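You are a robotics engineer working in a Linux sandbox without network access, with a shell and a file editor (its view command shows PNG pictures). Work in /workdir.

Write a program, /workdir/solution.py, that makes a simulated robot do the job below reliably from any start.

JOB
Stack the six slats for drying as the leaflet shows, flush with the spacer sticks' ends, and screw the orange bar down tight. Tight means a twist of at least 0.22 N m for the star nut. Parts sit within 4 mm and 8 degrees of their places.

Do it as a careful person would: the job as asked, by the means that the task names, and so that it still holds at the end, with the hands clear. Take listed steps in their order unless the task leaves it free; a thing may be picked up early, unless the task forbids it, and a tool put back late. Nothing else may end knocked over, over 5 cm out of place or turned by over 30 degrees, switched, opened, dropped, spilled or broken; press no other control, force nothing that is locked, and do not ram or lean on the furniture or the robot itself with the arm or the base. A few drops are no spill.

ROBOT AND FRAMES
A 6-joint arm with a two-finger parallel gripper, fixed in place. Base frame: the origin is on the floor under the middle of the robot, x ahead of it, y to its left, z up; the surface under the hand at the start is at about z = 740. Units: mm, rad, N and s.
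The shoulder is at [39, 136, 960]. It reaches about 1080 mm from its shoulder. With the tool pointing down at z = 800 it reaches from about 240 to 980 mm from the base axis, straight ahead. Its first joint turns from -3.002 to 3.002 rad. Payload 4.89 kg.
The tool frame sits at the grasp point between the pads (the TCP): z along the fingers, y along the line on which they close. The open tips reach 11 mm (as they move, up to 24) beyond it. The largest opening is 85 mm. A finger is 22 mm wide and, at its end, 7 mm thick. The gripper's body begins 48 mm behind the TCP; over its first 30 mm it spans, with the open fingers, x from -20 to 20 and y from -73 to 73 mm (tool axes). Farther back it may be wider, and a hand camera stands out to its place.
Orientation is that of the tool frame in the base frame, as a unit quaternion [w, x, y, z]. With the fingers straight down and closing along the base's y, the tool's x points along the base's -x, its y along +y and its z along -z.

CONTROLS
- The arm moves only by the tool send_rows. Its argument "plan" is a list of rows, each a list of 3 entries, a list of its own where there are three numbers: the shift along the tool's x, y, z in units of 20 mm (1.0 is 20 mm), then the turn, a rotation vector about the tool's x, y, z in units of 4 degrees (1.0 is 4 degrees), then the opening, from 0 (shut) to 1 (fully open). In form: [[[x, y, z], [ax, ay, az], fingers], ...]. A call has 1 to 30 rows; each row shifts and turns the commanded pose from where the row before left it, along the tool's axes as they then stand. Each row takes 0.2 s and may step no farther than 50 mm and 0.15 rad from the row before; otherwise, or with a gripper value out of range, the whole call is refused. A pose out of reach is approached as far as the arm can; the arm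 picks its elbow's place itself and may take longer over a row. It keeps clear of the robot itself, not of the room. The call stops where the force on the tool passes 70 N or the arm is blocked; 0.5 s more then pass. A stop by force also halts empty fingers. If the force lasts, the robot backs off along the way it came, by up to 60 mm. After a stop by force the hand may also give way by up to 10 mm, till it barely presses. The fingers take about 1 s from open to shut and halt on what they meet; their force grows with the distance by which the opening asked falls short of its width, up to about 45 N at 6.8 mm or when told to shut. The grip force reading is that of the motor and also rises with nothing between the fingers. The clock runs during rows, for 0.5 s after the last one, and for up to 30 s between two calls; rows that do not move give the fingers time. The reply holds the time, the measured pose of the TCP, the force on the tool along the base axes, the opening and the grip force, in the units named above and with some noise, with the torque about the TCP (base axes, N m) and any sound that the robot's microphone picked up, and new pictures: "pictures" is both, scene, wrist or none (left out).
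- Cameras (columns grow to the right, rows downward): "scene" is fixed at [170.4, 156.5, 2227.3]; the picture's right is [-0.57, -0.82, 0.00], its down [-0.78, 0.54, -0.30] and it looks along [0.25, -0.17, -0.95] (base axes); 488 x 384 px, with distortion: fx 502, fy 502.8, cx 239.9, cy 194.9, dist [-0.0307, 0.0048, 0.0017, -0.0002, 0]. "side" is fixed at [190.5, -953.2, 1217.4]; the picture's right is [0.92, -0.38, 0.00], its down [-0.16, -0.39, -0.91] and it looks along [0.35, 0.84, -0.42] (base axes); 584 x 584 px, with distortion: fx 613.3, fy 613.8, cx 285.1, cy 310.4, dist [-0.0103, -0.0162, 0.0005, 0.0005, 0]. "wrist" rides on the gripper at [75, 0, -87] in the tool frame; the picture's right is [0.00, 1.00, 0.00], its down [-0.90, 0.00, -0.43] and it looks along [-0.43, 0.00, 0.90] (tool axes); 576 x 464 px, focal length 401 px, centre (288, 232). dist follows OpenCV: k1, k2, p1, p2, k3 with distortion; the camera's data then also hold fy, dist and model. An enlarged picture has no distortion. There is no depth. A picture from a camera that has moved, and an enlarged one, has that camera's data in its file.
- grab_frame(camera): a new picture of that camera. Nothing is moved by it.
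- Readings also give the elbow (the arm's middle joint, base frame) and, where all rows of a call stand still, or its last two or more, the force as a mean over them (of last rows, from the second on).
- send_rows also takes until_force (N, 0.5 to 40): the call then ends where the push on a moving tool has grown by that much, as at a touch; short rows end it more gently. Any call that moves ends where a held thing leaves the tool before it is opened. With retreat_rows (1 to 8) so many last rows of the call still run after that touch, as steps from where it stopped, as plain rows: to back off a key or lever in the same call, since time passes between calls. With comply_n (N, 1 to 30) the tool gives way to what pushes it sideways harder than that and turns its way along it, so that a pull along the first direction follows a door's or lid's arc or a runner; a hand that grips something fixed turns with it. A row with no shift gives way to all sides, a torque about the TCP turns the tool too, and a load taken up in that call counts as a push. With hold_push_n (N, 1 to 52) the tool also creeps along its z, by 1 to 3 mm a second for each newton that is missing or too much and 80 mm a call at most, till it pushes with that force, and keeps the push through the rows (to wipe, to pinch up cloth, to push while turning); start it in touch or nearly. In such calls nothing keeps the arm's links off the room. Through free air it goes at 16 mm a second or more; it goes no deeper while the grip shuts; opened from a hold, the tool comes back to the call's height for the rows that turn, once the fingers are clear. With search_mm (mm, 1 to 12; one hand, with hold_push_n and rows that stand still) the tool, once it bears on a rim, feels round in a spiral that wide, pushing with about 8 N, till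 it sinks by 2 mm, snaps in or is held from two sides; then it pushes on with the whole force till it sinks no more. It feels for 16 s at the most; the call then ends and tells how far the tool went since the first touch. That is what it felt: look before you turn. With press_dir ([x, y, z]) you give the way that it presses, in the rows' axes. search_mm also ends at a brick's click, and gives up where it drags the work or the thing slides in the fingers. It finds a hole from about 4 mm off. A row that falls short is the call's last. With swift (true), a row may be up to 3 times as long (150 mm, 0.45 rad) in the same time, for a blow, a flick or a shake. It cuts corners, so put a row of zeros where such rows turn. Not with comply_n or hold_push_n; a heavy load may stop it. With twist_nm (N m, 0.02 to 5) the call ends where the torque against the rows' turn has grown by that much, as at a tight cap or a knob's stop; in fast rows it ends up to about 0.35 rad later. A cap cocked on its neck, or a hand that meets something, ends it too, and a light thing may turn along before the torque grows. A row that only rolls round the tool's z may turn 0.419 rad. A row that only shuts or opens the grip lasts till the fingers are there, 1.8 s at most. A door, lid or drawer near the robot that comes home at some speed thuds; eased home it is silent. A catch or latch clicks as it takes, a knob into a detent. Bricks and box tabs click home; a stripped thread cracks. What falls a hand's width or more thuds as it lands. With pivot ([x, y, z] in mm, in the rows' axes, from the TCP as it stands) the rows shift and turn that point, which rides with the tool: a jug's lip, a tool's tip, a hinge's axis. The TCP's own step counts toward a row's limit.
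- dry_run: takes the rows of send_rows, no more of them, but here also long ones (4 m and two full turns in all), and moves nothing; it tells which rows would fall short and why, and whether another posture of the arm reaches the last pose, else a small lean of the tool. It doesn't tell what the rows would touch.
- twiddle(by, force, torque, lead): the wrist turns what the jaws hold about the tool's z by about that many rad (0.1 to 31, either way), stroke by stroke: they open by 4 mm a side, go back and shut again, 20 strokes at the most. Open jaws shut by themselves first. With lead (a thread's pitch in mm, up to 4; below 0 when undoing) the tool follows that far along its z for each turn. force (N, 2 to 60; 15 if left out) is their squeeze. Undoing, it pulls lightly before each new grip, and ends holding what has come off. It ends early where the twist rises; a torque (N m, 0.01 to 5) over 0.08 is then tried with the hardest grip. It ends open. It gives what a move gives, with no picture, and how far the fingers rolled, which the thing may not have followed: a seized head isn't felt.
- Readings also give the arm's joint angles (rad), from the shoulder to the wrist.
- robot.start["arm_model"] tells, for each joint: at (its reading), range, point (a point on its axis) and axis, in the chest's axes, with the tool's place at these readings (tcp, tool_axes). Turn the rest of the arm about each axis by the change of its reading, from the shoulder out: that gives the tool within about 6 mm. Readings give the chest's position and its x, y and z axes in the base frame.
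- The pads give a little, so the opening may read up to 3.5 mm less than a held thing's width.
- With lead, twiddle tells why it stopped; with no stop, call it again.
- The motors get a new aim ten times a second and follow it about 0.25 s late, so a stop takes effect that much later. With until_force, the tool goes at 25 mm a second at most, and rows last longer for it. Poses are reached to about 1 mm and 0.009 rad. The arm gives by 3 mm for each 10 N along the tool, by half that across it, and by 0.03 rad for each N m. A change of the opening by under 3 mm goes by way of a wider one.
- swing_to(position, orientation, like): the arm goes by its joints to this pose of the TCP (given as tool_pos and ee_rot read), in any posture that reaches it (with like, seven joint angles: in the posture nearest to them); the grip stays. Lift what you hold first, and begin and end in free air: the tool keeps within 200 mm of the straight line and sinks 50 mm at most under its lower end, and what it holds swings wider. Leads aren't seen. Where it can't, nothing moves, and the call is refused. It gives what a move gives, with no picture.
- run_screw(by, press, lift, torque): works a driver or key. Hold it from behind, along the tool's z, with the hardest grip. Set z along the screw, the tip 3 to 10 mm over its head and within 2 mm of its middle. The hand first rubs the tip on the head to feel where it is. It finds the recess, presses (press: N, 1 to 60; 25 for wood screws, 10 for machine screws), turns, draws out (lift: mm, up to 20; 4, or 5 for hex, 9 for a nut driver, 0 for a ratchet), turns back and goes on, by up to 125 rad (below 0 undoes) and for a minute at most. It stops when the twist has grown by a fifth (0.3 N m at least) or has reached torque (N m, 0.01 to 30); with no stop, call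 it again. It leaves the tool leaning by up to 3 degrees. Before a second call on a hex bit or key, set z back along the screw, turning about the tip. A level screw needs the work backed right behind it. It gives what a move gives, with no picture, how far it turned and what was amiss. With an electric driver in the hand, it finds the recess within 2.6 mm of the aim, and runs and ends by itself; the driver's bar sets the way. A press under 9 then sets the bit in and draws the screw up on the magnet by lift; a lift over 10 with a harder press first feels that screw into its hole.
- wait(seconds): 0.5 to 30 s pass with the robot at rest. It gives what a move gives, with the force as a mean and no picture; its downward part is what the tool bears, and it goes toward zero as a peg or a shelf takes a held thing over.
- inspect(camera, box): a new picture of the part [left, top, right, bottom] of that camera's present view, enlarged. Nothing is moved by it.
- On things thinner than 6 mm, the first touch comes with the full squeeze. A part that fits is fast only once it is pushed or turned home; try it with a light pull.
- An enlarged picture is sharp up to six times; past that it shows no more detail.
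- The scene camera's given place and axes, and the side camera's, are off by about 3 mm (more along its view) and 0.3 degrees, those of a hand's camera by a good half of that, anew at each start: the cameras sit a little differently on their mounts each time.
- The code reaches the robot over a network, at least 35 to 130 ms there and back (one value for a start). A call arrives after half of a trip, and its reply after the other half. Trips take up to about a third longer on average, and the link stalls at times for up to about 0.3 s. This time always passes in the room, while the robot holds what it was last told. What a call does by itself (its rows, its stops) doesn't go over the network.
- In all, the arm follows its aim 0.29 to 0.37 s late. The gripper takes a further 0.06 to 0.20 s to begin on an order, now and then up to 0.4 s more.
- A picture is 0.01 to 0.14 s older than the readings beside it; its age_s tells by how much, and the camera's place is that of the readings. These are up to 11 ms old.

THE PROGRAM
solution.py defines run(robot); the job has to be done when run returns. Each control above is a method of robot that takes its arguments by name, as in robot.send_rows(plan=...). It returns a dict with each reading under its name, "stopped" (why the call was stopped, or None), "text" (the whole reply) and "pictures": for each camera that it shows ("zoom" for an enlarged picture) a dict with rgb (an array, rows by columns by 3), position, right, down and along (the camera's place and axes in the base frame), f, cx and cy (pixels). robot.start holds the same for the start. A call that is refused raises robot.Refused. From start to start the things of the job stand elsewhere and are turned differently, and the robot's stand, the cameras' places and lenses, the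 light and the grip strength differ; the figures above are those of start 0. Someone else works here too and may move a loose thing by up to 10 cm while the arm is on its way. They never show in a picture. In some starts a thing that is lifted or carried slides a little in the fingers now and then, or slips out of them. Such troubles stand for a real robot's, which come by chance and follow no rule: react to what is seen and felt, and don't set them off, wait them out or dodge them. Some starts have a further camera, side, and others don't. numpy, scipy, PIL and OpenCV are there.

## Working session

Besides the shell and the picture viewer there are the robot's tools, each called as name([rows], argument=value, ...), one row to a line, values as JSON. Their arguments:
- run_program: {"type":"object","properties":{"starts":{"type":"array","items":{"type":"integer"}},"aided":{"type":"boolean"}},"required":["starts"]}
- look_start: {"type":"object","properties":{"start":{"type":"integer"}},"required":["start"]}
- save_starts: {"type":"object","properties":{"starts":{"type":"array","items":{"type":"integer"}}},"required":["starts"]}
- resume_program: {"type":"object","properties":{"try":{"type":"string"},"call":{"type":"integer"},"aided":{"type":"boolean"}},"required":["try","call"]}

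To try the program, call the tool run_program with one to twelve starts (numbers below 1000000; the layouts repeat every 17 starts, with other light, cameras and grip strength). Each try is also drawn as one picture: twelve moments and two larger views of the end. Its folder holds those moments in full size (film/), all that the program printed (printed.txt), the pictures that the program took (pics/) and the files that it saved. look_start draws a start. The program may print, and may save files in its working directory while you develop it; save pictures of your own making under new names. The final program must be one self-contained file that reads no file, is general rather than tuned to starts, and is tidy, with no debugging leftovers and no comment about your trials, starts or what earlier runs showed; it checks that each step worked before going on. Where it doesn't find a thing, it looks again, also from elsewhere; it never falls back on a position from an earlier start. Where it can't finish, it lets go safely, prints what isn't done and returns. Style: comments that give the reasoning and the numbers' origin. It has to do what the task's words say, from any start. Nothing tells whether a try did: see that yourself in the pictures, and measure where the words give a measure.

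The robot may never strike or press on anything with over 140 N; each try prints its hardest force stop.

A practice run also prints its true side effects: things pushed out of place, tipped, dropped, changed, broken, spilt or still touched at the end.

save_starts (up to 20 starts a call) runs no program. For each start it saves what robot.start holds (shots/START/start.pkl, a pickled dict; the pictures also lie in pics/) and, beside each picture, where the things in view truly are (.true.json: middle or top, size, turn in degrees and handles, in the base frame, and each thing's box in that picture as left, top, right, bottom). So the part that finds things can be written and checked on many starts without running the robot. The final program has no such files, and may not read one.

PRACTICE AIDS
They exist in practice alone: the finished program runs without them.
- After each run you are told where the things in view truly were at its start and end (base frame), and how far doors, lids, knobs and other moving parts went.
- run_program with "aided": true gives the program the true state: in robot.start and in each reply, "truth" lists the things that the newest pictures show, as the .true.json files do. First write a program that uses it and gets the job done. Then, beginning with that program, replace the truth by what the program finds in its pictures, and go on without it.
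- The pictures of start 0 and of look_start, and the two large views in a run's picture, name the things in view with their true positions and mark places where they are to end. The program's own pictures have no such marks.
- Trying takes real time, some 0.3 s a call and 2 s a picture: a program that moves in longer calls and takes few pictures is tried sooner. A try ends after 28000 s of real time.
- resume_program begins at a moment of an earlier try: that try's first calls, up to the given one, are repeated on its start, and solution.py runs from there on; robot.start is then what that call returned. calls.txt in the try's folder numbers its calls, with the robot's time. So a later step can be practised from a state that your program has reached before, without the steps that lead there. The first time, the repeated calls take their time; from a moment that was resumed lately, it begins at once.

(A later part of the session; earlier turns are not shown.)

```bash
cd /workdir; sed -n 1,420p src/d_job.py
```

```text
# ------------------------------------------------------------------------------------ grasps

class Side:
    """A face that a part may lie on. Its frame, given in the part's, has z up and y across the
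    width that is gripped. The fingertips end floor mm over it.

    The lists hold the grasps to be tried: how far beyond the middle the part is held, as the
    camera sees it, the hand's skew to it and the hand's roll, both in degrees.
    """

    def __init__(self, frame, width, floor, backs=(0,), skews=(0,), rolls=(0,)):
        self.frame, self.width, self.floor = frame, width, floor
        self.backs, self.skews, self.rolls = backs, skews, rolls


Y_UP = turn(x=-np.pi / 2)
NUT_FLOOR = 7.0                 # the nut's knob begins 8 mm over its foot
# The upright side comes first, with the usual place to hold it. The stick's hole must stay clear
# of the palm (20 mm) and the rod (4 mm); the bar is held so that one of its holes is in view. A
# tumbled part is held high, so that it can be tipped over, and a tumbled nut by two lobes' tips.
SIDES = {
    SLAT: [Side(np.eye(4), 50, 2.5, (0, -20, 20, -60, 60), rolls=(0, -4, 4, -8, 8)),
           Side(shift(0, -25, 7.5) @ Y_UP, 15, 34, (0, -40, 40), rolls=(0, -15, 15))],
    STICK: [Side(np.eye(4), 22, 2.5, (29, 0, -29, -48, 48), (0, -20, 20, -35, 35, -50, 50)),
            Side(shift(0, -11, 7) @ Y_UP, 14, 12, (0, -29, 29, -48, 48), (0, -25, 25, -45, 45))],
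    BAR: [Side(np.eye(4), 28, 2.0, (-18, -27, -9, 20, -45, 45), rolls=(0, -4, 4, -8, 8))],
    NUT: [Side(np.eye(4), 33, NUT_FLOOR, skews=(0, -15, 15, 30)),
          Side(shift(0, -16.5, 15) @ Y_UP @ turn(z=np.pi / 2), 38, 5)]
    + [Side(shift(z=22) @ turn(x=np.pi) @ turn(z=np.radians(yaw)), 38, 2) for yaw in (30, 90, 150)]}
# By how much the place of the grasp may vary for a part that goes straight to the stack.
LEEWAY = {SLAT: 20, STICK: 0, BAR: 9, NUT: 0}


class Grasp:
    """A way to take a part, which is the tool's pose in the part's frame.

    The plain grasp is square to the upright part. Near the wall or at the end of the arm's reach
    the hand leans about its closing line (pitch) or across it (roll), or stands askew and lets
    the closing pads turn the part; such a part is put aside and then taken plainly.
    """

    def __init__(self, kind, side, floor, way, back, pitch, skew, roll, slack):
        def pose(skew, roll):
            attitude = turn(z=skew) @ DOWN @ turn(y=pitch) @ turn(x=roll)
            tip, half = tip_reach(side.width), side.width / 2 + 7 + slack
            tips = apply(attitude, np.insert(rectangle(-11, 11, -half, half), 2, tip, 1))
            pad = apply(attitude, [0, 0, tip - 6])
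            return side.frame @ way @ shift(back - pad[0], -pad[1], floor - tips[:, 2].min()) @ attitude

        self.side, self.tool = side, pose(skew, roll)
        # The pads square up a stick, but a nut may stay caught by its tips.
        self.swing = 0.0 if kind is NUT else skew
        self.held = inverse(pose(skew - self.swing, 0.0))
        across = 38.0 if kind is NUT else side.width / np.cos(skew) + 22 * abs(np.tan(skew))
        self.opening = across + 2 * slack
        off = abs(back - side.backs[0])
        self.plain = side is SIDES[kind][0] and pitch == skew == 0 and off <= LEEWAY[kind]
        # The hand's lean when the part is upright says how far a tumbled part is from done.
        turned = lean(inverse(self.held)) + 0.1 * abs(pitch) + 0.7 * abs(skew) + 2 * abs(roll)
        self.cost = np.degrees(turned) - slack + 0.25 * off + (0 if self.plain else 30)

    def over(self, part, distance=0.0):
        """The tool's pose at that distance before the grasp, along the way it comes in."""
        return part.pose @ shift(*(distance * self.side.frame[:3, 2])) @ self.tool


@functools.lru_cache(maxsize=None)
def grasps(kind, raised=0.0):
    """The ways to take a part, the best first, with the upright grasps raised by so much."""
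    found = []
    for side in SIDES[kind]:
        upright = side is SIDES[kind][0]
        ways = kind.ways if upright else (np.eye(4), turn(z=np.pi))
        pitches = (0, -12, 12, -22, 22, -32, 32, -42, 42)
        found += [Grasp(kind, side, side.floor + raised * upright, way, back, *np.radians(angles), slack)
                  for way in ways for back in side.backs for slack in (5, 3)
                  for angles in itertools.product(pitches, side.skews, side.rolls)]
    return sorted(found, key=lambda grasp: grasp.cost)


def set_down(held, most_lean):
    """The held part's pose on a place of the bench: upright, or as near to that as the hand can
    lean. A stick tips off its side at 33 degrees, a slat at 17; a nut may need a second round."""
    tool = inverse(held.pose)
    axis = np.cross(tool[:3, 2], [0, 0, -1]) + 1e-4 * tool[:3, 1]
    part = Part(held.kind, turn(*(max(0.0, lean(tool) - most_lean) * axis / np.linalg.norm(axis))))
    return shift(*-part.middle()[:2], -part.points()[:, 2].min()) @ part.pose


# ------------------------------------------------------------------------------------- steps

class Step:
    """A part's place in the stack, and the part once it is there."""

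    def __init__(self, kind, target, raised=0.0):
        self.kind, self.target, self.raised = kind, target, raised
        self.z = target[2, 3]
        self.part = None

    def is_met(self, part):
        """Whether the part sits well within the 4 mm and 8 degrees allowed."""
        turned = abs(wrap(heading(part.pose) - heading(self.target), self.kind.period))
        return (part.kind is self.kind and part.lies_at(self.z)
                and apart(part.pose, self.target) < 2.8
                and (turned < np.radians(4) or self.kind is NUT))


def leaflet_steps():
    steps = []
    for course in range(3):
        z = BEARER_TOP + course * COURSE
        steps += [Step(SLAT, flat(0, y, z)) for y in (SLAT_Y, -SLAT_Y)]
        if course < 2:
            # Beside the end wall the lowest stick is held 3 mm higher, for the knuckles' sake.
            steps += [Step(STICK, flat(x, 0, z + SLAT.height, np.pi / 2),
                           3.0 if course == 0 and x < 0 else 0.0) for x in (-ROD_X, ROD_X)]
    z += SLAT.height
    steps.append(Step(BAR, flat(0, 0, z)))
    return steps + [Step(NUT, flat(x, 0, z + BAR.height)) for x in (-ROD_X, ROD_X)]


def upright(x, y, z, yaw=np.pi / 2):
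    return flat(x, y, z, yaw) @ DOWN


# From 320 mm over the bench the hand camera sees about 580 x 600 mm, mostly ahead of itself.
SURVEY = [(-270, -195), (-290, 40), (0, -60), (380, 40), (450, -195), (90, -195)]
SURVEY_Z = BENCH + 320.0
STACK_SPACE = Box((-123, 123), (-67, 67), (BENCH, CARRY_Z))
# Shifts along and across a placed part, and turns, from which a look for it starts.
SEARCH_ON_STACK = {SLAT: ((0, 6, 12), (0, -5, 5, -10, 10), (0, -0.05, 0.05)),
                   STICK: ((0,), (0,), np.arange(-0.5, 0.51, 0.06)), BAR: ((0,), (0,), (0,))}
TIGHT = 0.35                    # N m: the 0.22 asked for, and a margin for the reading's noise


class Job:
    def __init__(self, robot):
        self.robot, self.hand = robot, Hand(robot)
        self.steps = leaflet_steps()
        self.room = []          # the wall and the leaflet
        self.loose = []
        self.held = None        # with its pose in the tool's frame
        self.doubt = None       # a spot where things may not be as they were last seen
        self.shaken = False     # whether something may have fallen on the stack

    def parts(self):
        return self.loose + [step.part for step in self.steps if step.part]

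    def fixtures(self):
        return self.room + JIG_SOLIDS + [PLATE]

    def solids(self, but=None):
        return self.fixtures() + [box for part in self.parts() if part is not but
                                  for box in part.boxes()]

    def missing(self, kind):
        return (sum(step.kind is kind for step in self.steps)
                - sum(part.kind is kind for part in self.parts()))

    # ------------------------------------------------------------------------------ travel

    def load_points(self, tool):
        return apply(tool @ self.held.pose, self.held.kind.points)

    def aloft(self, tool):
        """The pose, raised so that hand and load pass 15 mm over all that is on the bench."""
        lowest = apply(tool, hand_points(round(self.hand.width)))[:, 2].min()
        if self.held:
            lowest = min(lowest, self.load_points(tool)[:, 2].min())
        top = max([ROD_TOP] + [part.points()[:, 2].max() for part in self.parts()])
        return shift(z=max(0.0, CARRY_Z - tool[2, 3], top + 15 - lowest)) @ tool

    def route(self, start, goal):
        """Poses from start to goal that keep hand and load clear of the wall and the leaflet:
        straight if that is free, else by way of points over the bench's open front part."""
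        hand = self.hand

        def room_at(pose):
            room = hand.room(pose, hand.width, self.room)
            if self.held:
                room = min(room, clearance(self.load_points(pose), self.room))
            return room if abs(posture(hand.frame @ pose)[1]) < 3.0 else -1.0

        def over(pose, x, y):
            return shift(x - pose[0, 3], y - pose[1, 3]) @ pose

        def length(way):
            return sum(apart(a, b) + 20 for a, b in zip(way, way[1:]))

        spots = list(itertools.product((-300, -150, 0, 150, 300), (-150, -30, 70)))
        ways = [[start, goal]]
        ways += [[start, over(end, *spot), goal] for spot in spots for end in (start, goal)]
        ways += [[start, over(start, *a), over(goal, *b), goal] for a in spots for b in spots]
        needed = min(12.0, room_at(start) - 1, room_at(goal) - 1)
        for way in sorted(ways, key=length):
            poses = [hand.within_reach(pose) for a, b in zip(way, way[1:])
                     for pose in hand.line(a, b, 36.0)]
            if all(room_at(pose) >= needed for pose in poses):
                return poses
        raise Setback("there is no free way for the hand")

    def rising(self):
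        """The way up to carrying height: straight at first, then inward if reach demands it."""
        hand = self.hand
        top = self.aloft(hand.aim)
        if top[2, 3] < hand.aim[2, 3] + 2:
            return [hand.aim]
        clear = at_height(hand.aim, min(hand.aim[2, 3] + 40, top[2, 3]))
        return hand.line(hand.aim, clear, 14.0) + hand.line(clear, hand.within_reach(top), 30.0)

    def travel(self, goal):
        hand = self.hand
        up, above = self.rising(), hand.within_reach(self.aloft(goal))
        down = hand.line(above, goal, 30.0) if goal[2, 3] < above[2, 3] - 1 else []
        hand.trim = np.zeros(3)
        hand.follow(up + self.route(up[-1], above) + down)
        hand.shed_drift()

    def look_from(self, pose):
        self.hand.opening = 85.0
        self.travel(pose)
        return self.hand.look()

    def look_round(self, spot):
        """Pictures of a spot from four sides, each from as near as the hand has room."""
        hand, views = self.hand, []
        offsets = sorted(itertools.product((-30, -75, -120, 20, 60), (0, -70, 70, -130, 130)),
                         key=lambda offset: np.hypot(offset[0] + 30, offset[1]))
        for yaw in np.array([0, 0.5, 1, -0.5]) * np.pi:
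            poses = (self.aloft(flat(*spot[:2], CARRY_Z + 30, yaw) @ shift(*offset) @ DOWN)
                     for offset in offsets)
            pose = next((pose for pose in poses
                         if hand.reaches(pose) and hand.room(pose, 85, self.room) > 15), None)
            if pose is not None:
                views.append(self.look_from(pose))
        return views

    # ----------------------------------------------------------------------------- finding

    def find_jig(self):
        """Takes the bench frame from the jig. The arm may hide it from the scene camera, so
        that is asked again with the hand drawn back to either side."""
        hand = self.hand
        for place in (None, (300, -330), (330, 330), (520, -100)):
            hand.use_frame(np.eye(4))
            if place:
                hand.move(upright(*place, SURVEY_Z + 40, 0.0))
            scene = View(self.robot.grab_frame(camera="scene")["pictures"]["scene"])
            frame, score = spot_jig(scene, SHOULDER)
            if score < 0.45:
                continue
            hand.use_frame(frame)
            view = self.look_from(upright(0, -60, SURVEY_Z))
            # The end wall, blue like the plate, draws the rough match up to 25 mm toward itself.
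            rough, _ = spot_jig(view, apply(inverse(hand.frame), SHOULDER))
            frame, _, support = max((fit_jig([view], rough @ shift(x)) for x in (0, 8, 16, 24, -8)),
                                    key=lambda fit: fit[2])
            if support > 0.55:
                hand.use_frame(hand.frame @ frame)
                hand.grey = bench_grey(hand.view(hand.reply))
                return
        raise Setback("the jig is not to be seen")

    def survey_pictures(self, attempt):
        """The replies with pictures of the whole bench; each attempt is from other places."""
        nudge, replies = 25.0 * (attempt % 3), []
        for x, y in SURVEY:
            self.look_from(upright(x + nudge, y - nudge, SURVEY_Z))
            replies.append(self.hand.reply)
        return replies

    def find_room(self, views):
        leaflet, clear = find_leaflet(views[1:4])
        if clear < 0.5:
            raise Setback("the leaflet is not to be seen")
        wall = find_wall(views[:2])
        self.room = leaflet + [Box((wall - 300, wall), (-1500, 1000), (0, 2500))]

    def calibrate(self, high):
        """Measures the jig and the hand camera's mounting, given to about 1.7 mm and 0.17
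        degrees, closely enough for holes with 0.75 mm of play."""
        views = [high] + [self.look_from(upright(*pose)) for pose in (
            (0, -100, 920), (-45, 0, 960, 0.0), (0, -15, 940), (45, 0, 960, np.pi))]
        frame, mount, support = fit_jig(views, np.eye(4), (1.0,) * 3 + (0.002,) * 3)
        if support < 0.65:
            raise Setback("the jig's edges do not fit its model")
        self.hand.use_frame(self.hand.frame @ frame)
        self.hand.mount = self.hand.mount @ mount

    def prepare(self, attempt):
        self.room = []
        self.find_jig()
        replies = self.survey_pictures(attempt)
        views = [self.hand.view(reply) for reply in replies]
        self.find_room(views)
        self.calibrate(views[2])
        views = [self.hand.view(reply) for reply in replies]
        self.find_room(views)
        self.find_loose(views, None)

    def survey(self, attempt):
        spot, self.doubt = self.doubt, None
        views = self.look_round(spot)
        self.find_loose([self.hand.view(reply) for reply in self.survey_pictures(attempt)] + views,
                        spot)

    def find_loose(self, views, near):
        """Checks the known loose parts against new pictures, and seeks those that are missing:
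        first flat on the bench, then in any attitude. One that lies in its place counts as placed."""
        seen = [fit_part(views, part.kind, part.pose, part.freedom(), (), (4, 3, 2),
                         self.solids(but=part)) for part in self.loose]
        self.loose = [part for part in seen if part.support > 0.5]
        for kind in KINDS:
            if self.missing(kind):
                self.loose += find_lying(views, kind, self.missing(kind), self.solids())
        for kind in KINDS:
            while self.missing(kind) and self.seek(kind, views, near):
                pass
        for step in self.steps:
            if not step.part and all(lower.part for lower in self.steps if lower.z < step.z):
                step.part = next((part for part in self.loose if step.is_met(part)), None)
                self.loose = [part for part in self.loose if part is not step.part]

    def seek(self, kind, views, near):
        """Searches the likely spots for a fallen part, and has a close look at the best two."""
        parts, fixtures, solids = self.parts(), self.fixtures(), self.solids()
        surpluses = [Surplus(view, kind, parts, fixtures) for view in views]
        guesses = [find_fallen(surpluses, spot, solids) for spot in likely_spots(surpluses, near, 4)]
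        for guess in sorted(guesses, key=lambda part: -part.support)[:2]:
            closer = [Surplus(view, kind, parts, fixtures) for view in self.look_round(guess.middle())]
            part = find_fallen(closer + surpluses, guess.middle(), solids)
            if part.support > 0.45:
                self.loose.append(part.laid_at(BENCH) if part.lies_at(BENCH) else part)
                return True
        return False

    # ------------------------------------------------------------------------------ taking

    def best_grasp(self, part, raised=0.0):
        """The first grasp with 2 mm of room, or else the tight one with the most. Returns it
        after its rating, which is the lower the better."""
        hand = self.hand
        others = self.solids(but=part)
        obstacles = others + part.boxes() + [Box((-900, 900), (-900, 900), (0, BENCH - 1))]
        best = (np.inf, None)
        for grasp in grasps(part.kind, raised):
            if grasp.cost >= best[0]:
                break
            tool = grasp.over(part)
            if (grasp.opening > 85 or (part.pose @ grasp.side.frame)[2, 2] < 0.5 or lean(tool) > 1.0
                    or not hand.reaches(tool) or not hand.reaches(shift(z=45) @ tool)):
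                continue
            room = hand.room(tool, grasp.opening, obstacles)
            if room > 0:
                room = min(room, hand.room(tool, grasp.side.width, others),
                           hand.room(grasp.over(part, 28), grasp.opening, obstacles))
            if room > 0 and grasp.swing:
                pivot = shift(tool[0, 3], tool[1, 3])
                room = min([room] + [1 + clearance(apply(
                    pivot @ turn(z=share * grasp.swing) @ inverse(pivot), part.points()), others)
                    for share in (0.3, 0.6, 1.0)])
            rating = grasp.cost + 25 * max(0.0, 2 - room)
            if room > 0 and rating < best[0]:
                best = (rating, grasp)
        return best

    def take(self, part, raised=0.0):
        """Looks at the part from 60 mm before the grasp, and takes it where it then lies."""
        hand, kind = self.hand, part.kind
        for _ in range(3):
            grasp = self.best_grasp(part, raised)[1]
            if not grasp:
                raise Setback(f"the fingers have no room at the {kind.name}")
            hand.opening = grasp.opening
            above = hand.within_reach(shift(z=32) @ grasp.over(part, 28))
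            if apart(hand.aim, above) < 25 and abs(rotvec(inverse(hand.aim) @ above)).max() < 0.3:
                hand.move(above)
            else:
                self.travel(above)
            view, solids = hand.look(), self.solids(but=part)
            seen = fit_part([view], kind, part.pose, part.freedom(), (), (5, 3, 2), solids)
            if part.lies_at(BENCH):
                seen = best_of([fit_part([view], kind, part.pose, LYING, (20, 12, 6, 3), (3, 2),
                                         solids), seen])
            if seen.support < 0.45:
                self.loose.remove(part)
                raise Setback(f"the {kind.name} is not where it was")
            moved = seen.strays(part)
            if part.freedom() is FALLEN:
                break           # one picture cannot better what four sides have shown
            part.pose = seen.pose
            if moved < 4:
                break
        tool = grasp.over(part)
        hand.move(grasp.over(part, 28), 16.0)
        hand.settle(grasp.over(part, 28), 0.8)
        if hand.feel(tool, 2.5, 6.0):
            raise Setback(f"the fingers met something at the {kind.name}")
        hand.settle(tool, 0.8)
        hand.grip(0.0)
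        least, most = (29, 40) if kind is NUT else (grasp.side.width - 4.5, grasp.side.width + 2)
        if not least < hand.width < most:
            hand.grip(grasp.opening)
            raise Setback(f"the fingers did not close on the {kind.name}")
        self.loose.remove(part)
        self.held = Part(kind, shift(z=(inverse(hand.pose) @ tool)[2, 3]) @ grasp.held)
        return grasp

    def measure_held(self):
        """Finds where the part sits in the fingers, in which it may have slid."""
        hand, kind = self.hand, self.held.kind
        hand.look()
        view = View(hand.reply["pictures"]["wrist"], hand.frame @ hand.pose, hand.mount, hand.grey,
                    finger_boxes(hand.width))
        best = fit_part([view], kind, self.held.pose, GRIPPED, (), (8, 5, 3, 2))
        if best.support < 0.85:
            starts = itertools.product((0,) if kind is SLAT else (0, -4, 4, -8, 8), (0, -4),
                                       (0, -0.12, 0.12))
```

```bash
cd /workdir; sed -n 421,840p src/d_job.py
```

```text
            slid = best_of(fit_part([view], kind, self.held.pose @ shift(x, 0, z) @ turn(y=pitch),
                                    SLID, (), (10, 5, 3, 2)) for x, z, pitch in starts)
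            # The freer fit always does a little better; only a clear gain shows a slide.
            if slid.support > best.support + 0.12:
                best = slid
        if best.support < 0.45 or not self.is_holding():
            raise Setback(f"the {kind.name} is not seen in the fingers")
        self.held = best

    def is_holding(self):
        """The thinnest part is 12 mm, and the pads give by up to 3.5 mm."""
        return self.held is not None and self.hand.width > 8.5

    def let_go(self):
        """Opens by 3.5 mm a side, and returns the part where it was let go."""
        part = Part(self.held.kind, self.hand.pose @ self.held.pose)
        self.hand.grip(self.hand.width + 7.5)
        self.held = None
        return part

    def free_place(self):
        """The tool's pose that lays the held part on the nearest place where it has 30 mm of
        room, and where a plain grasp will reach it."""
        hand, solids = self.hand, self.solids()
        now = hand.pose @ self.held.pose
        places = sorted((flat(x, y, BENCH, yaw) for x in range(-360, 481, 30)
                         for y in range(-150, 121, 30)
                         for yaw in (heading(now), np.pi / 2, -np.pi / 2, 0.0, np.pi)),
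                        key=lambda place: apart(place, now))
        # Leaning toward its camera, the hand would touch the bench with it at about 45 degrees.
        for most_lean in np.radians([50, 44, 38, 30]):
            down = set_down(self.held, most_lean) @ inverse(self.held.pose)
            if hand.room(flat(0, 0, BENCH + 5) @ down, hand.width, [BENCH_TOP]) < 3:
                continue
            for place in places:
                tool = place @ down
                if (hand.reaches(tool, 50) and hand.reaches(self.aloft(tool))
                        and hand.reaches(upright(*place[:2, 3], CARRY_Z), 50)
                        and clearance(self.load_points(tool), solids) > 30
                        and hand.room(tool, hand.width + 10, solids) > 10):
                    return tool
        raise Setback(f"there is no free place for the {self.held.kind.name}")

    def lower_and_let_go(self, z):
        """Lowers the held part till it touches, at about this height of the tool. The fingers
        draw back along themselves, so that a tipped part slides off the lower one."""
        hand = self.hand
        if not hand.feel(at_height(hand.aim, z + 6), 2.5):
            hand.feel(at_height(hand.aim, z - 10))
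        sunk = 1 - hand.room(hand.pose, hand.width + 7.5, [BENCH_TOP])
        if sunk > 0:
            hand.move(shift(z=sunk) @ hand.aim)
        part = self.let_go()
        hand.move(hand.aim @ shift(z=-25), 6.0)
        if part.lies_at(BENCH):
            self.loose.append(part.laid_at(BENCH))
        else:
            self.doubt = part.middle()

    def put_aside(self):
        tool = self.free_place()
        self.travel(shift(z=35) @ tool)
        self.lower_and_let_go(tool[2, 3])

    def plan_drag(self, part):
        """The shift that gives a hemmed-in part room for a grasp, with the tool's pose and the
        opening to press on its top: with both tips along it, or else with shut fingers."""
        hand, kind, others = self.hand, part.kind, self.solids(but=part)
        points, middle = part.points(), part.middle()
        top = points[np.linalg.norm(points - middle, axis=1) < 35][:, 2].max()
        presses = [(flat(*middle[:2], top, heading(part.pose) + yaw) @ turn(y=pitch)
                    @ shift(z=tip_reach(width) + 11 * abs(np.tan(pitch))) @ DOWN, width)
                   for pitch in np.radians([0, -15, 15, -30, 30])
                   for width, yaw in ((60, np.pi / 2), (60, -np.pi / 2), (0, 0), (0, np.pi))
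                   if not (width and kind is NUT)]
        touching = min(0.0, clearance(points, others)) - 1.5
        options = []
        for angle in heading(part.pose) + np.arange(16) * np.pi / 8:
            for distance in range(10, 171, 10):
                way = shift(distance * np.cos(angle), distance * np.sin(angle))
                if (clearance(apply(way, points), others) < touching
                        or apply(way, middle)[1] < min(middle[1], BENCH_Y[0] + 70)):
                    break
                room = max(hand.room(way @ grasp.over(part), grasp.opening, others)
                           for grasp in grasps(kind)[:6])
                if room > 2:
                    options.append((min(room, 8) - distance / 25, way))
        for _, way in sorted(options, key=lambda option: -option[0])[:20]:
            for tool, width in presses:
                if all(hand.reaches(pose) and hand.room(pose, width, others) > 1
                       for pose in hand.line(shift(z=1) @ tool, shift(z=1) @ way @ tool, 15.0)):
                    return way, tool, width
        return None

    def drag(self, part, way, tool, width):
        """The pads grip better than the bench does, so a press of 12 N draws even the bar along."""
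        hand = self.hand
        hand.opening, self.doubt = width, apply(way, part.middle())
        self.travel(shift(z=20) @ tool)
        if hand.feel(shift(z=-8) @ tool, 1.5):
            press = {"hold_push_n": 12, "press_dir": (-hand.aim[2, :3]).tolist()}
            hand.follow([], still=8, **press)
            hand.move(way @ hand.aim, 4.0, **press)
            part.pose = way @ part.pose
        hand.move(shift(z=20) @ hand.aim, 8.0)

    # ----------------------------------------------------------------------------- placing

    def plan_place(self, step):
        """The part's target, turned whichever of its equal ways suits the hand, and the gap
        over it at which the hand has room to open: 0 except beside the end wall."""
        hand, solids = self.hand, self.solids()
        options = []
        for way in step.kind.ways:
            target = step.target @ way
            tool = target @ inverse(self.held.pose)
            if hand.reaches(at_height(tool, CARRY_Z)):
                last = posture(hand.frame @ tool)[1]
                gaps = (gap for gap in range(13)
                        if hand.room(shift(z=gap) @ tool, step.kind.grip + 7, solids) > 0.7)
                options += [(gap, abs(last), target) for gap in itertools.islice(gaps, 1)]
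        if not options:
            raise Setback(f"the {step.kind.name} cannot be placed as it is held")
        gap, _, target = min(options, key=lambda option: option[:2])
        return target, gap

    def lay_slat(self, target):
        """Its ends are out of the camera's view, so the slat is lowered 12 mm short of its place
        and felt against the end wall, which is 3 mm past that place."""
        hand = self.hand
        tool = target @ inverse(self.held.pose)
        hand.move(shift(12, 0, hand.aim[2, 3] - tool[2, 3]) @ tool)
        if hand.feel(shift(12, 0, 9) @ tool, 3.5, 4.0):
            return False
        # A slat that has slid in the fingers touches early, and would rub on its way to the wall.
        hand.feel(shift(12, 0, -4) @ tool)
        if hand.pose[2, 3] > tool[2, 3] + 2.5:
            return False
        tool = at_height(tool, hand.pose[2, 3])
        hand.settle(shift(12, 0, 4) @ tool)
        if not hand.feel(shift(-20, 0, 4) @ tool, 0.9):
            raise Setback("the slat did not reach the end wall")
        tool = shift(hand.pose[0, 3] + 2.7 - tool[0, 3]) @ tool
        hand.settle(shift(z=3) @ tool)
        return hand.feel(shift(z=-4) @ tool, 0.8)

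    def thread(self, target, gap):
        """Lowers the held stick or bar over the rods, till it rests or hangs gap mm over its seat.

        The holes have 0.75 mm of play, about the arm's own error. So the hand yields to a rod's
        sideways push, and where the part catches, on a rod's top or its shank, the hand circles
        with a light press till it drops.
        """
        hand = self.hand
        seat = target[2, 3]
        end = seat + gap if gap else seat - 4

        def tool(z):
            return at_height(target, z) @ inverse(self.held.pose)

        foot, last_touch, stalls = ROD_TOP + 3, np.inf, 0
        hand.settle(tool(foot + 4), point=self.held.pose[:3, 3])
        hand.follow([], still=4)
        free = hand.force
        while foot > end:
            ledge = max(z for z in (ROD_TOP, SHANK_TOP, end + 4, -np.inf) if z < foot + 2.9)
            near = foot < ledge + 3.1
            goal = max(end, ledge - 4 if near else max(foot - 15, ledge + 3))
            touched = hand.feel(tool(goal), 0.7 if near else 1.5, 3.0 if near else 5.0, still=3)
            foot = (hand.pose @ self.held.pose)[2, 3] if touched else goal
            if touched and foot < seat + gap + 1.6:
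                break
            push = (hand.force - free) * [1, 1, 0]
            if np.linalg.norm(push) > (1.8 if touched else 1.0):
                # The arm gives by 0.15 mm for each N; a little more frees the hole's wall.
                hand.trim = hand.trim + np.clip(0.22 * push, -1, 1)
                hand.move(tool(foot))
            if touched:
                stalls, last_touch = stalls + 1 if foot > last_touch - 1.5 else 1, foot
                if stalls > 3 and foot < seat + gap + 6:
                    break       # it rests, having slid down in the fingers
                if stalls > 5:
                    return False
                radius = min(0.7 + 0.5 * stalls, 3.5 if foot > ROD_TOP - 3 else 2.2)
                shares = np.arange(1, 25) / 24
                hand.follow([shift(*hand.trim) @ shift(
                    *(radius * np.sin(np.pi * share) * np.array([np.cos(angle), np.sin(angle)])))
                    @ tool(foot - min(1.4, 8 * share))
                    for share, angle in zip(shares, 6 * np.pi * shares + stalls)])
                hand.move(tool(foot - 0.7))
        return True

    def start_nut(self, target):
        """Sets the nut on the rod, whose plain tip goes 7 mm into it before the thread begins.
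        The robot feels round in a spiral till the nut sinks, and pushes it home."""
        hand = self.hand
        tool = at_height(target, ROD_TOP) @ inverse(self.held.pose)
        hand.settle(shift(z=7) @ tool, point=self.held.pose[:3, 3])
        if not hand.feel(shift(z=-10) @ tool, 0.8):
            return False
        hand.rest(hold_push_n=8, search_mm=4)
        return ROD_TOP - 11 < (hand.pose @ self.held.pose)[2, 3] < ROD_TOP - 4.5

    def turn_nut(self, x, foot, yaw):
        """Centres the open fingers on a nut and turns it till it is tight; the thread is M8."""
        hand = self.hand
        hand.settle(upright(x, 0, foot + NUT_FLOOR + tip_reach(NUT.grip), yaw))
        for _ in range(5):
            if "rose to the torque" in hand.twiddle(by=31, force=15, lead=1.25, torque=TIGHT):
                return
        raise Setback("the star nut does not come tight")

    def place(self, step):
        """Seats the held part. If it does not go home, it is lifted and measured again."""
        hand = self.hand
        for _ in range(3):
            target, _ = self.plan_place(step)
            self.travel(at_height(target @ inverse(self.held.pose), CARRY_Z))
            self.measure_held()
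            target, gap = self.plan_place(step)
            seated = (self.lay_slat(target) if step.kind is SLAT else
                      self.start_nut(target) if step.kind is NUT else self.thread(target, gap))
            if seated and self.is_holding():
                break
        else:
            raise Setback(f"the {step.kind.name} does not go into its place")
        part = self.let_go()
        if step.kind is NUT:
            self.turn_nut(target[0, 3], part.pose[2, 3], heading(hand.aim @ DOWN))
        step.part = Part(step.kind, target)

    # ---------------------------------------------------------------------------- checking

    def reopen(self, step, part):
        """Counts a step, and all those over it, as not done; part is where its part now is."""
        step.part = part
        for other in self.steps:
            if other.part and (other is step or other.z > step.z):
                self.loose.append(other.part)
                other.part = None

    def inspect(self, z, covered=False):
        """Looks along a course, from over its near end. A part that is out of its place counts
        as loose again; one that is not seen has to be sought, unless others cover it."""
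        hand = self.hand
        course = [step for step in self.steps if step.part and step.z == z]
        kind = course[0].kind
        hand.follow(self.rising())
        yaw = np.round(heading(hand.aim @ DOWN) / (np.pi / 2)) * np.pi / 2
        view = self.look_from(flat(0, 0, max(CARRY_Z, z + 140), yaw)
                              @ shift(70 - kind.outline[:, 0].max()) @ DOWN)
        for step in course:
            solids = self.solids(but=step.part)
            seen = Part(kind, step.target, 0.0)
            for x, y, yaw in [(0, 0, 0), *itertools.product(*SEARCH_ON_STACK[kind])]:
                fit = fit_part([view], kind, step.target @ flat(x, y, 0, yaw),
                               LYING if kind is SLAT else THREADED, (), (6, 4, 2, 2), solids)
                seen = fit if fit.support > seen.support + 0.05 else seen
                if seen.support > 0.65:
                    break
            if seen.support < (0.6 if covered else 0.4):
                if not covered:
                    self.reopen(step, None)
                    self.doubt = step.target[:3, 3]
            elif step.is_met(seen):
                step.part = seen
            else:
                self.reopen(step, seen)

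    def inspect_after_fall(self):
        """A falling part can only have moved the two top courses, and none under a nut."""
        self.shaken = False
        for depth in (0, 1):
            placed = [step for step in self.steps if step.part]
            heights = sorted({step.z for step in placed}, reverse=True)
            if len(heights) > depth and placed[-1].kind is not NUT:
                self.inspect(heights[depth], covered=depth > 0)

    def check_nut(self, step):
        """Tries a nut's twist again, since the other nut draws the bar down under it; then feels
        for its top with shut fingers, as a nut that jammed on the thread is tight too."""
        hand, x = self.hand, step.target[0, 3]
        top = step.z + NUT.height
        hand.follow(self.rising())
        hand.opening = 50.0
        self.travel(upright(x, 0, top + 45))
        view = hand.look()
        nut = best_of(fit_part([view], NUT, step.target @ turn(z=yaw), THREADED, (), (6, 4, 3, 2))
                      for yaw in np.arange(6) * NUT.period / 6)
        if nut.support < 0.35:
            step.part = None
            raise Setback("a star nut is not in its place")
        yaw = np.pi / 2 + wrap(heading(nut.pose) - np.pi / 2, NUT.period)
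        hand.move(upright(x, 0, top + 35, yaw))
        self.turn_nut(x, step.z + 1, yaw)
        hand.move(at_height(hand.aim, top + 35), 14.0)
        hand.grip(0.0)
        hand.feel(at_height(hand.aim, top + tip_reach(0) - 5), 0.8)
        high = hand.pose[2, 3] - tip_reach(0) - top
        hand.move(at_height(hand.aim, top + 45))
        if abs(high) > 2.5:
            raise Setback("a star nut is tight, but not down on the bar")

    # --------------------------------------------------------------------------- the whole

    def advance(self, step):
        """One piece of work toward a step. Parts that lie astray come first, from the top down."""
        astray = sorted((part for part in self.loose if not part.lies_at(BENCH)),
                        key=lambda part: -part.middle()[2])
        in_way = [part for part in astray if clearance(part.points(), [STACK_SPACE]) < 0]
        if self.shaken and not in_way:
            self.inspect_after_fall()
            return
        wanted = [part for part in self.loose if part.kind is step.kind]
        ready = [] if in_way else sorted((part for part in wanted if part not in astray),
                                         key=lambda part: self.best_grasp(part, step.raised)[0])
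        for part in astray + ready:
            raised = step.raised if part in wanted else 0.0
            if self.best_grasp(part, raised)[1]:
                grasp = self.take(part, raised)
                if part in astray:
                    self.doubt = part.middle()      # it may have hidden or moved what is under it
                if grasp.plain and part in wanted and not self.shaken and in_way in ([], [part]):
                    self.place(step)
                    if step.kind is not NUT:
                        self.inspect(step.z)
                else:
                    self.put_aside()
                return
        if not in_way + wanted:
            raise Setback(f"no {step.kind.name} is to be seen")
        self.make_room(in_way or wanted)

    def make_room(self, blocked):
        """For parts that no grasp fits: drags one clear, or else takes a neighbour away."""
        for part in blocked:
            plan = self.plan_drag(part)
            if plan:
                self.drag(part, *plan)
                return
        points = np.concatenate([part.points() for part in blocked])
        placed = [step for step in self.steps if step.part]
        if placed and placed[-1].kind is not NUT and clearance(points, [STACK_SPACE]) < 0:
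            self.reopen(placed[-1], placed[-1].part)
        for part in sorted(self.loose, key=lambda part: clearance(points, part.boxes())):
            near = clearance(points, part.boxes()) < 40 or not part.lies_at(BENCH)
            if near and part not in blocked and self.best_grasp(part)[1]:
                self.take(part)
                self.put_aside()
                return
        raise Setback(f"the fingers have no room at the {blocked[0].kind.name}")

    def free_hand(self):
        """Lays down what the fingers still hold, and lifts the hand clear."""
        if self.held:
            self.hand.follow([], still=3)
            if self.is_holding():
                self.put_aside()
            else:
                self.held, self.shaken = None, True
        self.hand.follow(self.rising())

    def work(self):
        """Goes on till the job is done, or till six setbacks in a row have brought no progress."""
        prepared, setbacks, most_done = False, 0, 0
        for _ in range(5 * len(self.steps)):
            try:
                if not prepared:
                    self.prepare(setbacks)
                    prepared = True
                self.free_hand()
                if self.doubt is not None:
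                    self.survey(setbacks)
                to_do = [step for step in self.steps if not step.part]
                if len(self.steps) - len(to_do) > most_done:
                    setbacks, most_done = 0, len(self.steps) - len(to_do)
                if to_do:
                    self.advance(to_do[0])
                else:
                    for step in self.steps[-2:]:
                        self.check_nut(step)
                    self.look_from(upright(0, -100, SURVEY_Z))
                    return
            except (Setback, self.robot.Refused) as setback:
                setbacks += 1
                if setbacks > 6:
                    raise
                print(f"Trying again: {setback}.")
                self.doubt = self.hand.pose[:3, 3] if prepared else None
        raise Setback("the parts do not stay in their places")

    def give_up(self):
        """Leaves the hand empty and clear; if no free place can be reached, the part is set down
        straight under it."""
        try:
            self.free_hand()
        except (Setback, self.robot.Refused):
            if self.is_holding():
                drop = self.load_points(self.hand.aim)[:, 2].min() - BENCH
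                self.lower_and_let_go(self.hand.aim[2, 3] - drop)
            self.held = None
            self.hand.follow(self.rising())


def run(robot):
    job = Job(robot)
    try:
        job.work()
        print("Done: the slats are stacked and both star nuts are tight.")
    except (Setback, robot.Refused) as trouble:
        left = ", ".join(step.kind.name for step in job.steps if not step.part)
        print(f"Not finished: {trouble}. Still to do: {left or 'the check of the star nuts'}.")
        with contextlib.suppress(Setback, robot.Refused):
            job.give_up()
```

```bash
cd /workdir; cat dev/tail.py dev/build.sh dev/sum.py dev/load.py dev/t4.py dev/t9.py dev/drops.py
```

```text
# ======== development only
import pickle as _pk, time as _tm, traceback as _tb
np.set_printoptions(suppress=True,precision=1,linewidth=200)
_LOG=open('log.txt','w'); _REC=[]; _G={}
def _log(*a): print(f"[{_G['job'].hand.reply.get('t',0):.0f}]" if 'job' in _G else '',*a,file=_LOG,flush=True)
def _six(T): return f"({T[0,3]:.1f},{T[1,3]:.1f},{T[2,3]:.1f}|{np.degrees(rotvec(T)).round(1)})"
_NAME={'slat':'fresh sawn slat'}
def _truth(kind,pose):
    h=_G['job'].hand; T=[t for t in (h.reply.get('truth') or []) if t['name']==_NAME.get(kind.name,kind.name)]
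    if not T: return ''
    c=pose@shift(z=kind.height/2); t=min(T,key=lambda t:np.linalg.norm(apply(inverse(h.frame),t['centre'])-c[:3,3]))
    return f"truth-est {apply(inverse(h.frame),t['centre'])-c[:3,3]} yaw {np.degrees(wrap(np.radians(t.get('yaw',0))-heading(h.frame@c),kind.period)):.1f} tilt {t.get('tilt')}"
class _Rob:
    def __init__(s,r): s._r=r; s.start=r.start; s.Refused=r.Refused; _REC.append(('start',{},r.start))
    def __getattr__(s,n):
        def f(**k):
            r=getattr(s._r,n)(**k); _REC.append((n,k,r))
            if n=='twiddle': _log('  twiddle',k,'|',' '.join(l for l in r['text'].split('\n') if 'rolled' in l or 'stopped' in l or 'sound' in l),r['tool_pos'][2],r['width'])
            elif 'sound' in r.get('text',''): _log('  SOUND',[l for l in r['text'].split('\n') if 'sound' in l])
            return r
        return f
def _wrap(cls,name,after):
    old=getattr(cls,name)
    def new(s,*a,**k):
        try: r=old(s,*a,**k)
        except Setback as e:
            if not getattr(e,'said',0): _log('SETBACK in',name,e,'call',len(_REC)-1,_six(_G['job'].hand.pose)); e.said=1
            raise
        after(s,r,*a,**k); return r
    setattr(cls,name,new)
_wrap(Job,'calibrate',lambda s,r,*a:_log('frame',_six(s.hand.frame),'mount',_six(s.hand.mount),'grey',round(s.hand.grey,2)))
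_wrap(Job,'find_loose',lambda s,r,*a:_log('loose',' '.join(f"{p.kind.name.split()[-1]}({p.pose[0,3]:.0f},{p.pose[1,3]:.0f},{p.pose[2,3]:.0f};{p.support:.2f})" for p in s.loose)))
_wrap(Job,'take',lambda s,r,p,*a:_log('TOOK',p.kind.name,_six(p.pose),f"cost {r.cost:.0f} plain {r.plain} w {s.hand.width} F {s.hand.reply['grasp_force']} call {len(_REC)-1}"))
_wrap(Job,'measure_held',lambda s,r:_log('  held',_six(DOWN@s.held.pose),f"sup {s.held.support:.2f}",_truth(s.held.kind,s.hand.pose@s.held.pose),'call',len(_REC)-1))
_wrap(Job,'let_go',lambda s,r:_log('  let go',_six(r.pose)))
_wrap(Job,'inspect',lambda s,r,z,**k:[_log('  seen',_six(o.part.pose),f"sup {o.part.support:.2f}",_truth(o.kind,o.part.pose),'call',len(_REC)-1) for o in s.steps if o.part and o.z==z])
for _n in ('advance','free_hand','prepare','place','put_aside','survey','work'): _wrap(Job,_n,lambda *a,**k:None)
def _feel(s,r,goal,*a,**k):
    j=_G['job']
    if j.held and (r or k.get('still')): _log('    feel',r,_six(s.pose@j.held.pose),'err',(s.pose-goal)[:2,3],'F',s.force)
_wrap(Hand,'feel',_feel)
_wrap(Job,'check_nut',lambda s,r,*a:_log('NUT ok'))
_wrap(Job,'reopen',lambda s,r,st,p:_log('REOPEN',st.kind.name,st.z,_six(p.pose) if p else None))
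_wrap(Job,'drag',lambda s,r,p,w,t,o:_log('DRAG',p.kind.name,_six(p.pose),w[:2,3],o,'call',len(_REC)-1))
_wrap(Job,'seek',lambda s,r,k,*a:_log('SEEK',k.name,r,*((_six(s.loose[-1].pose),round(s.loose[-1].support,2),_truth(k,s.loose[-1].pose)) if r else ()),'call',len(_REC)-1))
def _sd(s):
    e=inverse(s.aim)@s.pose
    if abs(e[:3,3]).max()>3.5 or abs(rotvec(e)).max()>.02: _log('  drift',_six(e))
    _osd(s)
_osd=Hand.shed_drift; Hand.shed_drift=_sd
_wrap(Job,'start_nut',lambda s,r,*a:_log('    search',r,_six(s.hand.pose@s.held.pose),s.hand.reply['stopped']))
_oi=Job.__init__
def _ni(s,r): _oi(s,r); _G['job']=s
Job.__init__=_ni
_run=run
def run(robot):
    try: _run(_Rob(robot))
    except Exception: print(_tb.format_exc()[-1500:])
    _log('END'); _pk.dump(_REC,open('rec.pkl','wb'))
cd /workdir; if [ "$1" = final ]; then cat src/*.py > solution.py; else cat src/*.py dev/tail.py > solution.py; fi; python3 -m py_compile solution.py; python3 -m pyflakes solution.py 2>/dev/null; wc -l solution.py
import sys,re,glob
for d in sorted(glob.glob(f'/workdir/runs/{sys.argv[1]}_start*'),key=lambda x:int(x.split('start')[-1])):
    L=open(d+'/log.txt').read().split('\n'); out=[]; cur=''
    for l in L:
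        if 'TOOK' in l:
            m=re.search(r'TOOK (.*?) \(.*cost (\S+) plain (\w+)',l); out.append(' '+m[1].split()[-1][:2]+('' if m[2]=='-5' else f'c{m[2]}')+':')
        elif 'feel True' in l and out and not out[-1].startswith(' sl'): out[-1]+='t'+re.search(r'\((.*?)\|',l)[1].split(',')[2][:3]
        elif '  held (' in l and out and float(re.search(r'sup (\S+)',l)[1])<0.75: out[-1]+='H'+re.search(r'sup (\S+)',l)[1]
        elif '  seen (' in l and float(re.search(r'sup (\S+)',l)[1])<0.6: out[-1]+='S'+re.search(r'sup (\S+)',l)[1]
        elif 'SETBACK' in l or 'SOUND' in l: out.append('\n   '+l[:150]+'\n  ')
        elif 'twiddle' in l: out[-1]+=' r'+(re.search(r'rolled: (-?\d+)',l) or ['','?'])[1]+('!' if 'rose' in l else '')
        elif 'NUT high' in l or 'END' in l: out.append(' '+l)
    print(d.split('_')[-1],''.join(out))
import glob,pickle,time,sys
np_=None
for f in sorted(glob.glob('/workdir/src/*.py')): exec(compile(open(f).read(),f,'exec'))
np.set_printoptions(suppress=True,precision=2,linewidth=200)
def toolpose(pos,q):
    T=shift(*pos); T[:3,:3]=Rotation.from_quat([*q[1:],q[0]]).as_matrix(); return T
def mkview(s,frame=np.eye(4),mount=np.eye(4),grey=0):
    T=inverse(frame)@toolpose(s['pos'],s['q'])
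    return View(s['pic'],frame,mount,grey,[b.at(T) for b in finger_boxes(s['w'])])
def draw(view,items,k=2,solids=()):
    im=cv2.resize(view.picture['rgb'][:,:,::-1],None,fx=k,fy=k,interpolation=cv2.INTER_CUBIC).copy()
    for edges,pose in items:
        P,n,f,c=find_edges(view,edges,pose,1.5,None,solids)
        for p,cc in zip(view.project(apply(pose,P[:,0])),c):
            x,y=((p+.5)*k-.5).round().astype(int); im[y:y+1+(k>2),x:x+1+(k>2)]=(0,255,0) if cc else (0,0,255)
    return im
import re
def loadrun(name):
    rec=pickle.load(open(f'/workdir/runs/{name}/rec.pkl','rb'))
    l=[x for x in open(f'/workdir/runs/{name}/log.txt') if ' frame ' in x][0]
    n=[float(x) for x in re.findall(r'-?\d+\.\d*',l[l.index('frame'):])]
    class R: start=rec[0][2]
    h=Hand(R); h.frame=twist(np.r_[n[:3],np.radians(n[3:6])]); h.mount=twist(np.r_[n[6:9],np.radians(n[9:12])]); h.grey=n[12]
    return rec,h
def handview(h,r): return View(r['pictures']['wrist'],h.frame@h.pose_in(r),h.mount,h.grey,finger_boxes(r['width']))
def crop(im,c,w,hh):
    x=int(np.clip(c[0]-w/2,0,im.shape[1]-w)); y=int(np.clip(c[1]-hh/2,0,im.shape[0]-hh)); return im[y:y+hh,x:x+w]
exec(open('/workdir/dev/load.py').read())
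CAL=pickle.load(open('/workdir/dev/cal.pkl','rb'))
NAME={SLAT:'fresh sawn slat',STICK:'spacer stick',BAR:'press bar',NUT:'star nut'}; CNT={SLAT:6,STICK:4,BAR:1,NUT:2}
def bench_grey(v):
    xs,ys=np.meshgrid(np.arange(-300,300,5.),np.arange(-200,150,5.)); g=np.stack([xs,ys,xs*0+740],-1)
    w=sample(v.warm,v.project(g))[v.sees(g)]; w=w[np.abs(w)<0.2]; return np.median(w)
if __name__=='__main__':
  for i in CAL:
    D=pickle.load(open(f'/workdir/runs/009_start{i}/S.pkl','rb')); S={s['tag']:s for s in D['S']}
    f,m=CAL[i]; t=time.time(); g=bench_grey(mkview(S['b0'],f,m))
    V=[mkview(S[k],f,m,g) for k in ('b0','s0','s1','s2','s3','s4')]
    print('start',i,round(g,2))
    for kind in KINDS:
        T=[inverse(f)@flat(*t['centre'][:2],740,np.radians(t.get('yaw',0))) for t in D['T'] if t['name']==NAME[kind]]
        out=[]
        for p in find_parts(V,kind,CNT[kind],JIG_SOLIDS+[PLATE]):
            b=min(T,key=lambda x:apart(x,p.pose)); e=apart(b,p.pose)
            out.append(f"{p.support:.2f}:"+(f"{e:.1f},{np.degrees(wrap(heading(b)-heading(p.pose),kind.period)):.0f}" if e<15 else f"X({p.pose[0,3]:.0f},{p.pose[1,3]:.0f})"))
        print('  ',kind.name[:6],len(T),' '.join(out))
    print('   t',round(time.time()-t,1))
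exec(open('/workdir/dev/drops.py').read().split("if __name__")[0])
tiles=[]
sel=sys.argv[1:] 
for d in cases():
    if sel and not any(d['name'].startswith('start'+x) for x in sel): continue
    h=d['h']; kind=d['kind']; close=[h.view(r) for r in d['close']]; surv=[h.view(r) for r in d['survey']]
    known=[Part(KN[n],p) for n,p in d['known']+d['stack']]
    known=[p for p in known if any(t[0] is p.kind and np.linalg.norm(apply(p.pose,[0,0,p.kind.height/2])-t[1])<6 for t in d['truth'])]
    solids=d['room']+JIG_SOLIDS+[PLATE]
    new=[t for t in d['new'] if t[0] is kind]
    if not new: continue
    t0=time.time()
    S=[Surplus(v,kind,known,solids) for v in surv+close]; spots=list(likely_spots(S,d['spot'],3)); t1=time.time()
    t=min(new,key=lambda t:np.linalg.norm(t[1][:2]-d['spot']))
    t=min(new,key=lambda t:np.linalg.norm(t[1][:2]-d['spot'])); ds=[int(np.linalg.norm(s-t[1][:2])) for s in spots]; spot=spots[int(np.argmin(ds))]
    S=[s for s in S if s.view.sees(np.array([[*spot,760.]]))[0]]; t2=time.time()
    p=find_fallen(S,spot,solids+[b for q in known for b in q.boxes()]); c=apply(p.pose,[0,0,kind.height/2])
    t=min(new,key=lambda t:np.linalg.norm(t[1]-c)); ti=np.degrees(np.arccos(p.pose[2,2]))
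    print(d['name'],kind.name[-5:],'spots',ds,'views',len(S),'err',(c-t[1]).round().astype(int),'tilt',round(ti),t[3],f"sup {p.support:.2f} rate {p.rating:.0f} t {t1-t0:.0f} {t2-t1:.0f} {time.time()-t2:.0f}",flush=True)
    v=max((s.view for s in S),key=lambda v:v.sees(apply(p.pose,kind.points)).mean()); im=cv2.resize(crop(draw(v,[(kind.edges,p.pose)],1),v.project(c),*[min(440,int(kind.radius*4))]*2),(220,220)); cv2.putText(im,d['name'],(2,12),0,.45,(0,255,255)); tiles.append(im)
while len(tiles)%6: tiles.append(tiles[0]*0)
cv2.imwrite('dev/a.png' if not sel or sel[0]=='0' else 'dev/b.png',np.vstack([np.hstack(tiles[i:i+6]) for i in range(0,len(tiles),6)]))
exec(open('/workdir/dev/load.py').read())
KN={k.name:k for k in KINDS}; TN={'fresh sawn slat':SLAT,'spacer stick':STICK,'press bar':BAR,'star nut':NUT}
def cases(pat='013'):
    for f in sorted(glob.glob(f'/workdir/runs/{pat}_start*/D.pkl')):
        for i,d in enumerate(pickle.load(open(f,'rb'))):
            class R: start=d['survey'][0]
            h=Hand(R); h.frame,h.mount,h.grey=d['frame'],d['mount'],d['grey']
            T={}
            for r in d['close']+d['survey']:
                for t in r['truth']:
                    if t['name'] in TN: T[(t['name'],tuple(np.round(np.array(t['centre'])/3)))]=(TN[t['name']],apply(inverse(h.frame),t['centre']),wrap(np.radians(t['yaw'])-heading(h.frame)),t['tilt'],t['foot_top_z'])
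            d['truth']=list(T.values()); d['h']=h; d['name']=f.split('/')[-2][4:]+f'.{i}'; d['kind']=KN[d['kind']]
            d['room']=[Box(*np.outer(a,[-1,1]),p) for a,p in d['room']]
            kn=[(KN[n],p) for n,p in d['known']+d['stack']]
            d['new']=[t for t in d['truth'] if not any(k is t[0] and np.linalg.norm(apply(p,[0,0,k.height/2])-t[1])<4 for k,p in kn)]
            yield d
if __name__=='__main__':
    tiles=[]
    for d in cases():
        print(d['name'],d['kind'].name,len(d['close']),[(t[0].name[-4:],t[1].round().astype(int).tolist(),t[3]) for t in d['new']])
        for t in d['new']:
            if t[0] is NUT and d['kind'] is NUT or (t[0] is BAR and d['kind'] is BAR and 0):
                vs=[d['h'].view(r) for r in d['close']+d['survey']]; vs=[v for v in vs if v.sees(t[1][None],JIG_SOLIDS)[0]]
                if vs:
                    im=cv2.resize(crop(vs[0].picture['rgb'][:,:,::-1],vs[0].project(t[1]),90,90),None,fx=2,fy=2,interpolation=cv2.INTER_CUBIC); cv2.putText(im,f"{d['name']} {t[3]}",(2,12),0,.45,(0,255,255)); tiles.append(im)
    while len(tiles)%6: tiles.append(tiles[0]*0)
    cv2.imwrite('dev/a.png',np.vstack([np.hstack(tiles[i:i+6]) for i in range(0,len(tiles),6)]))
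```

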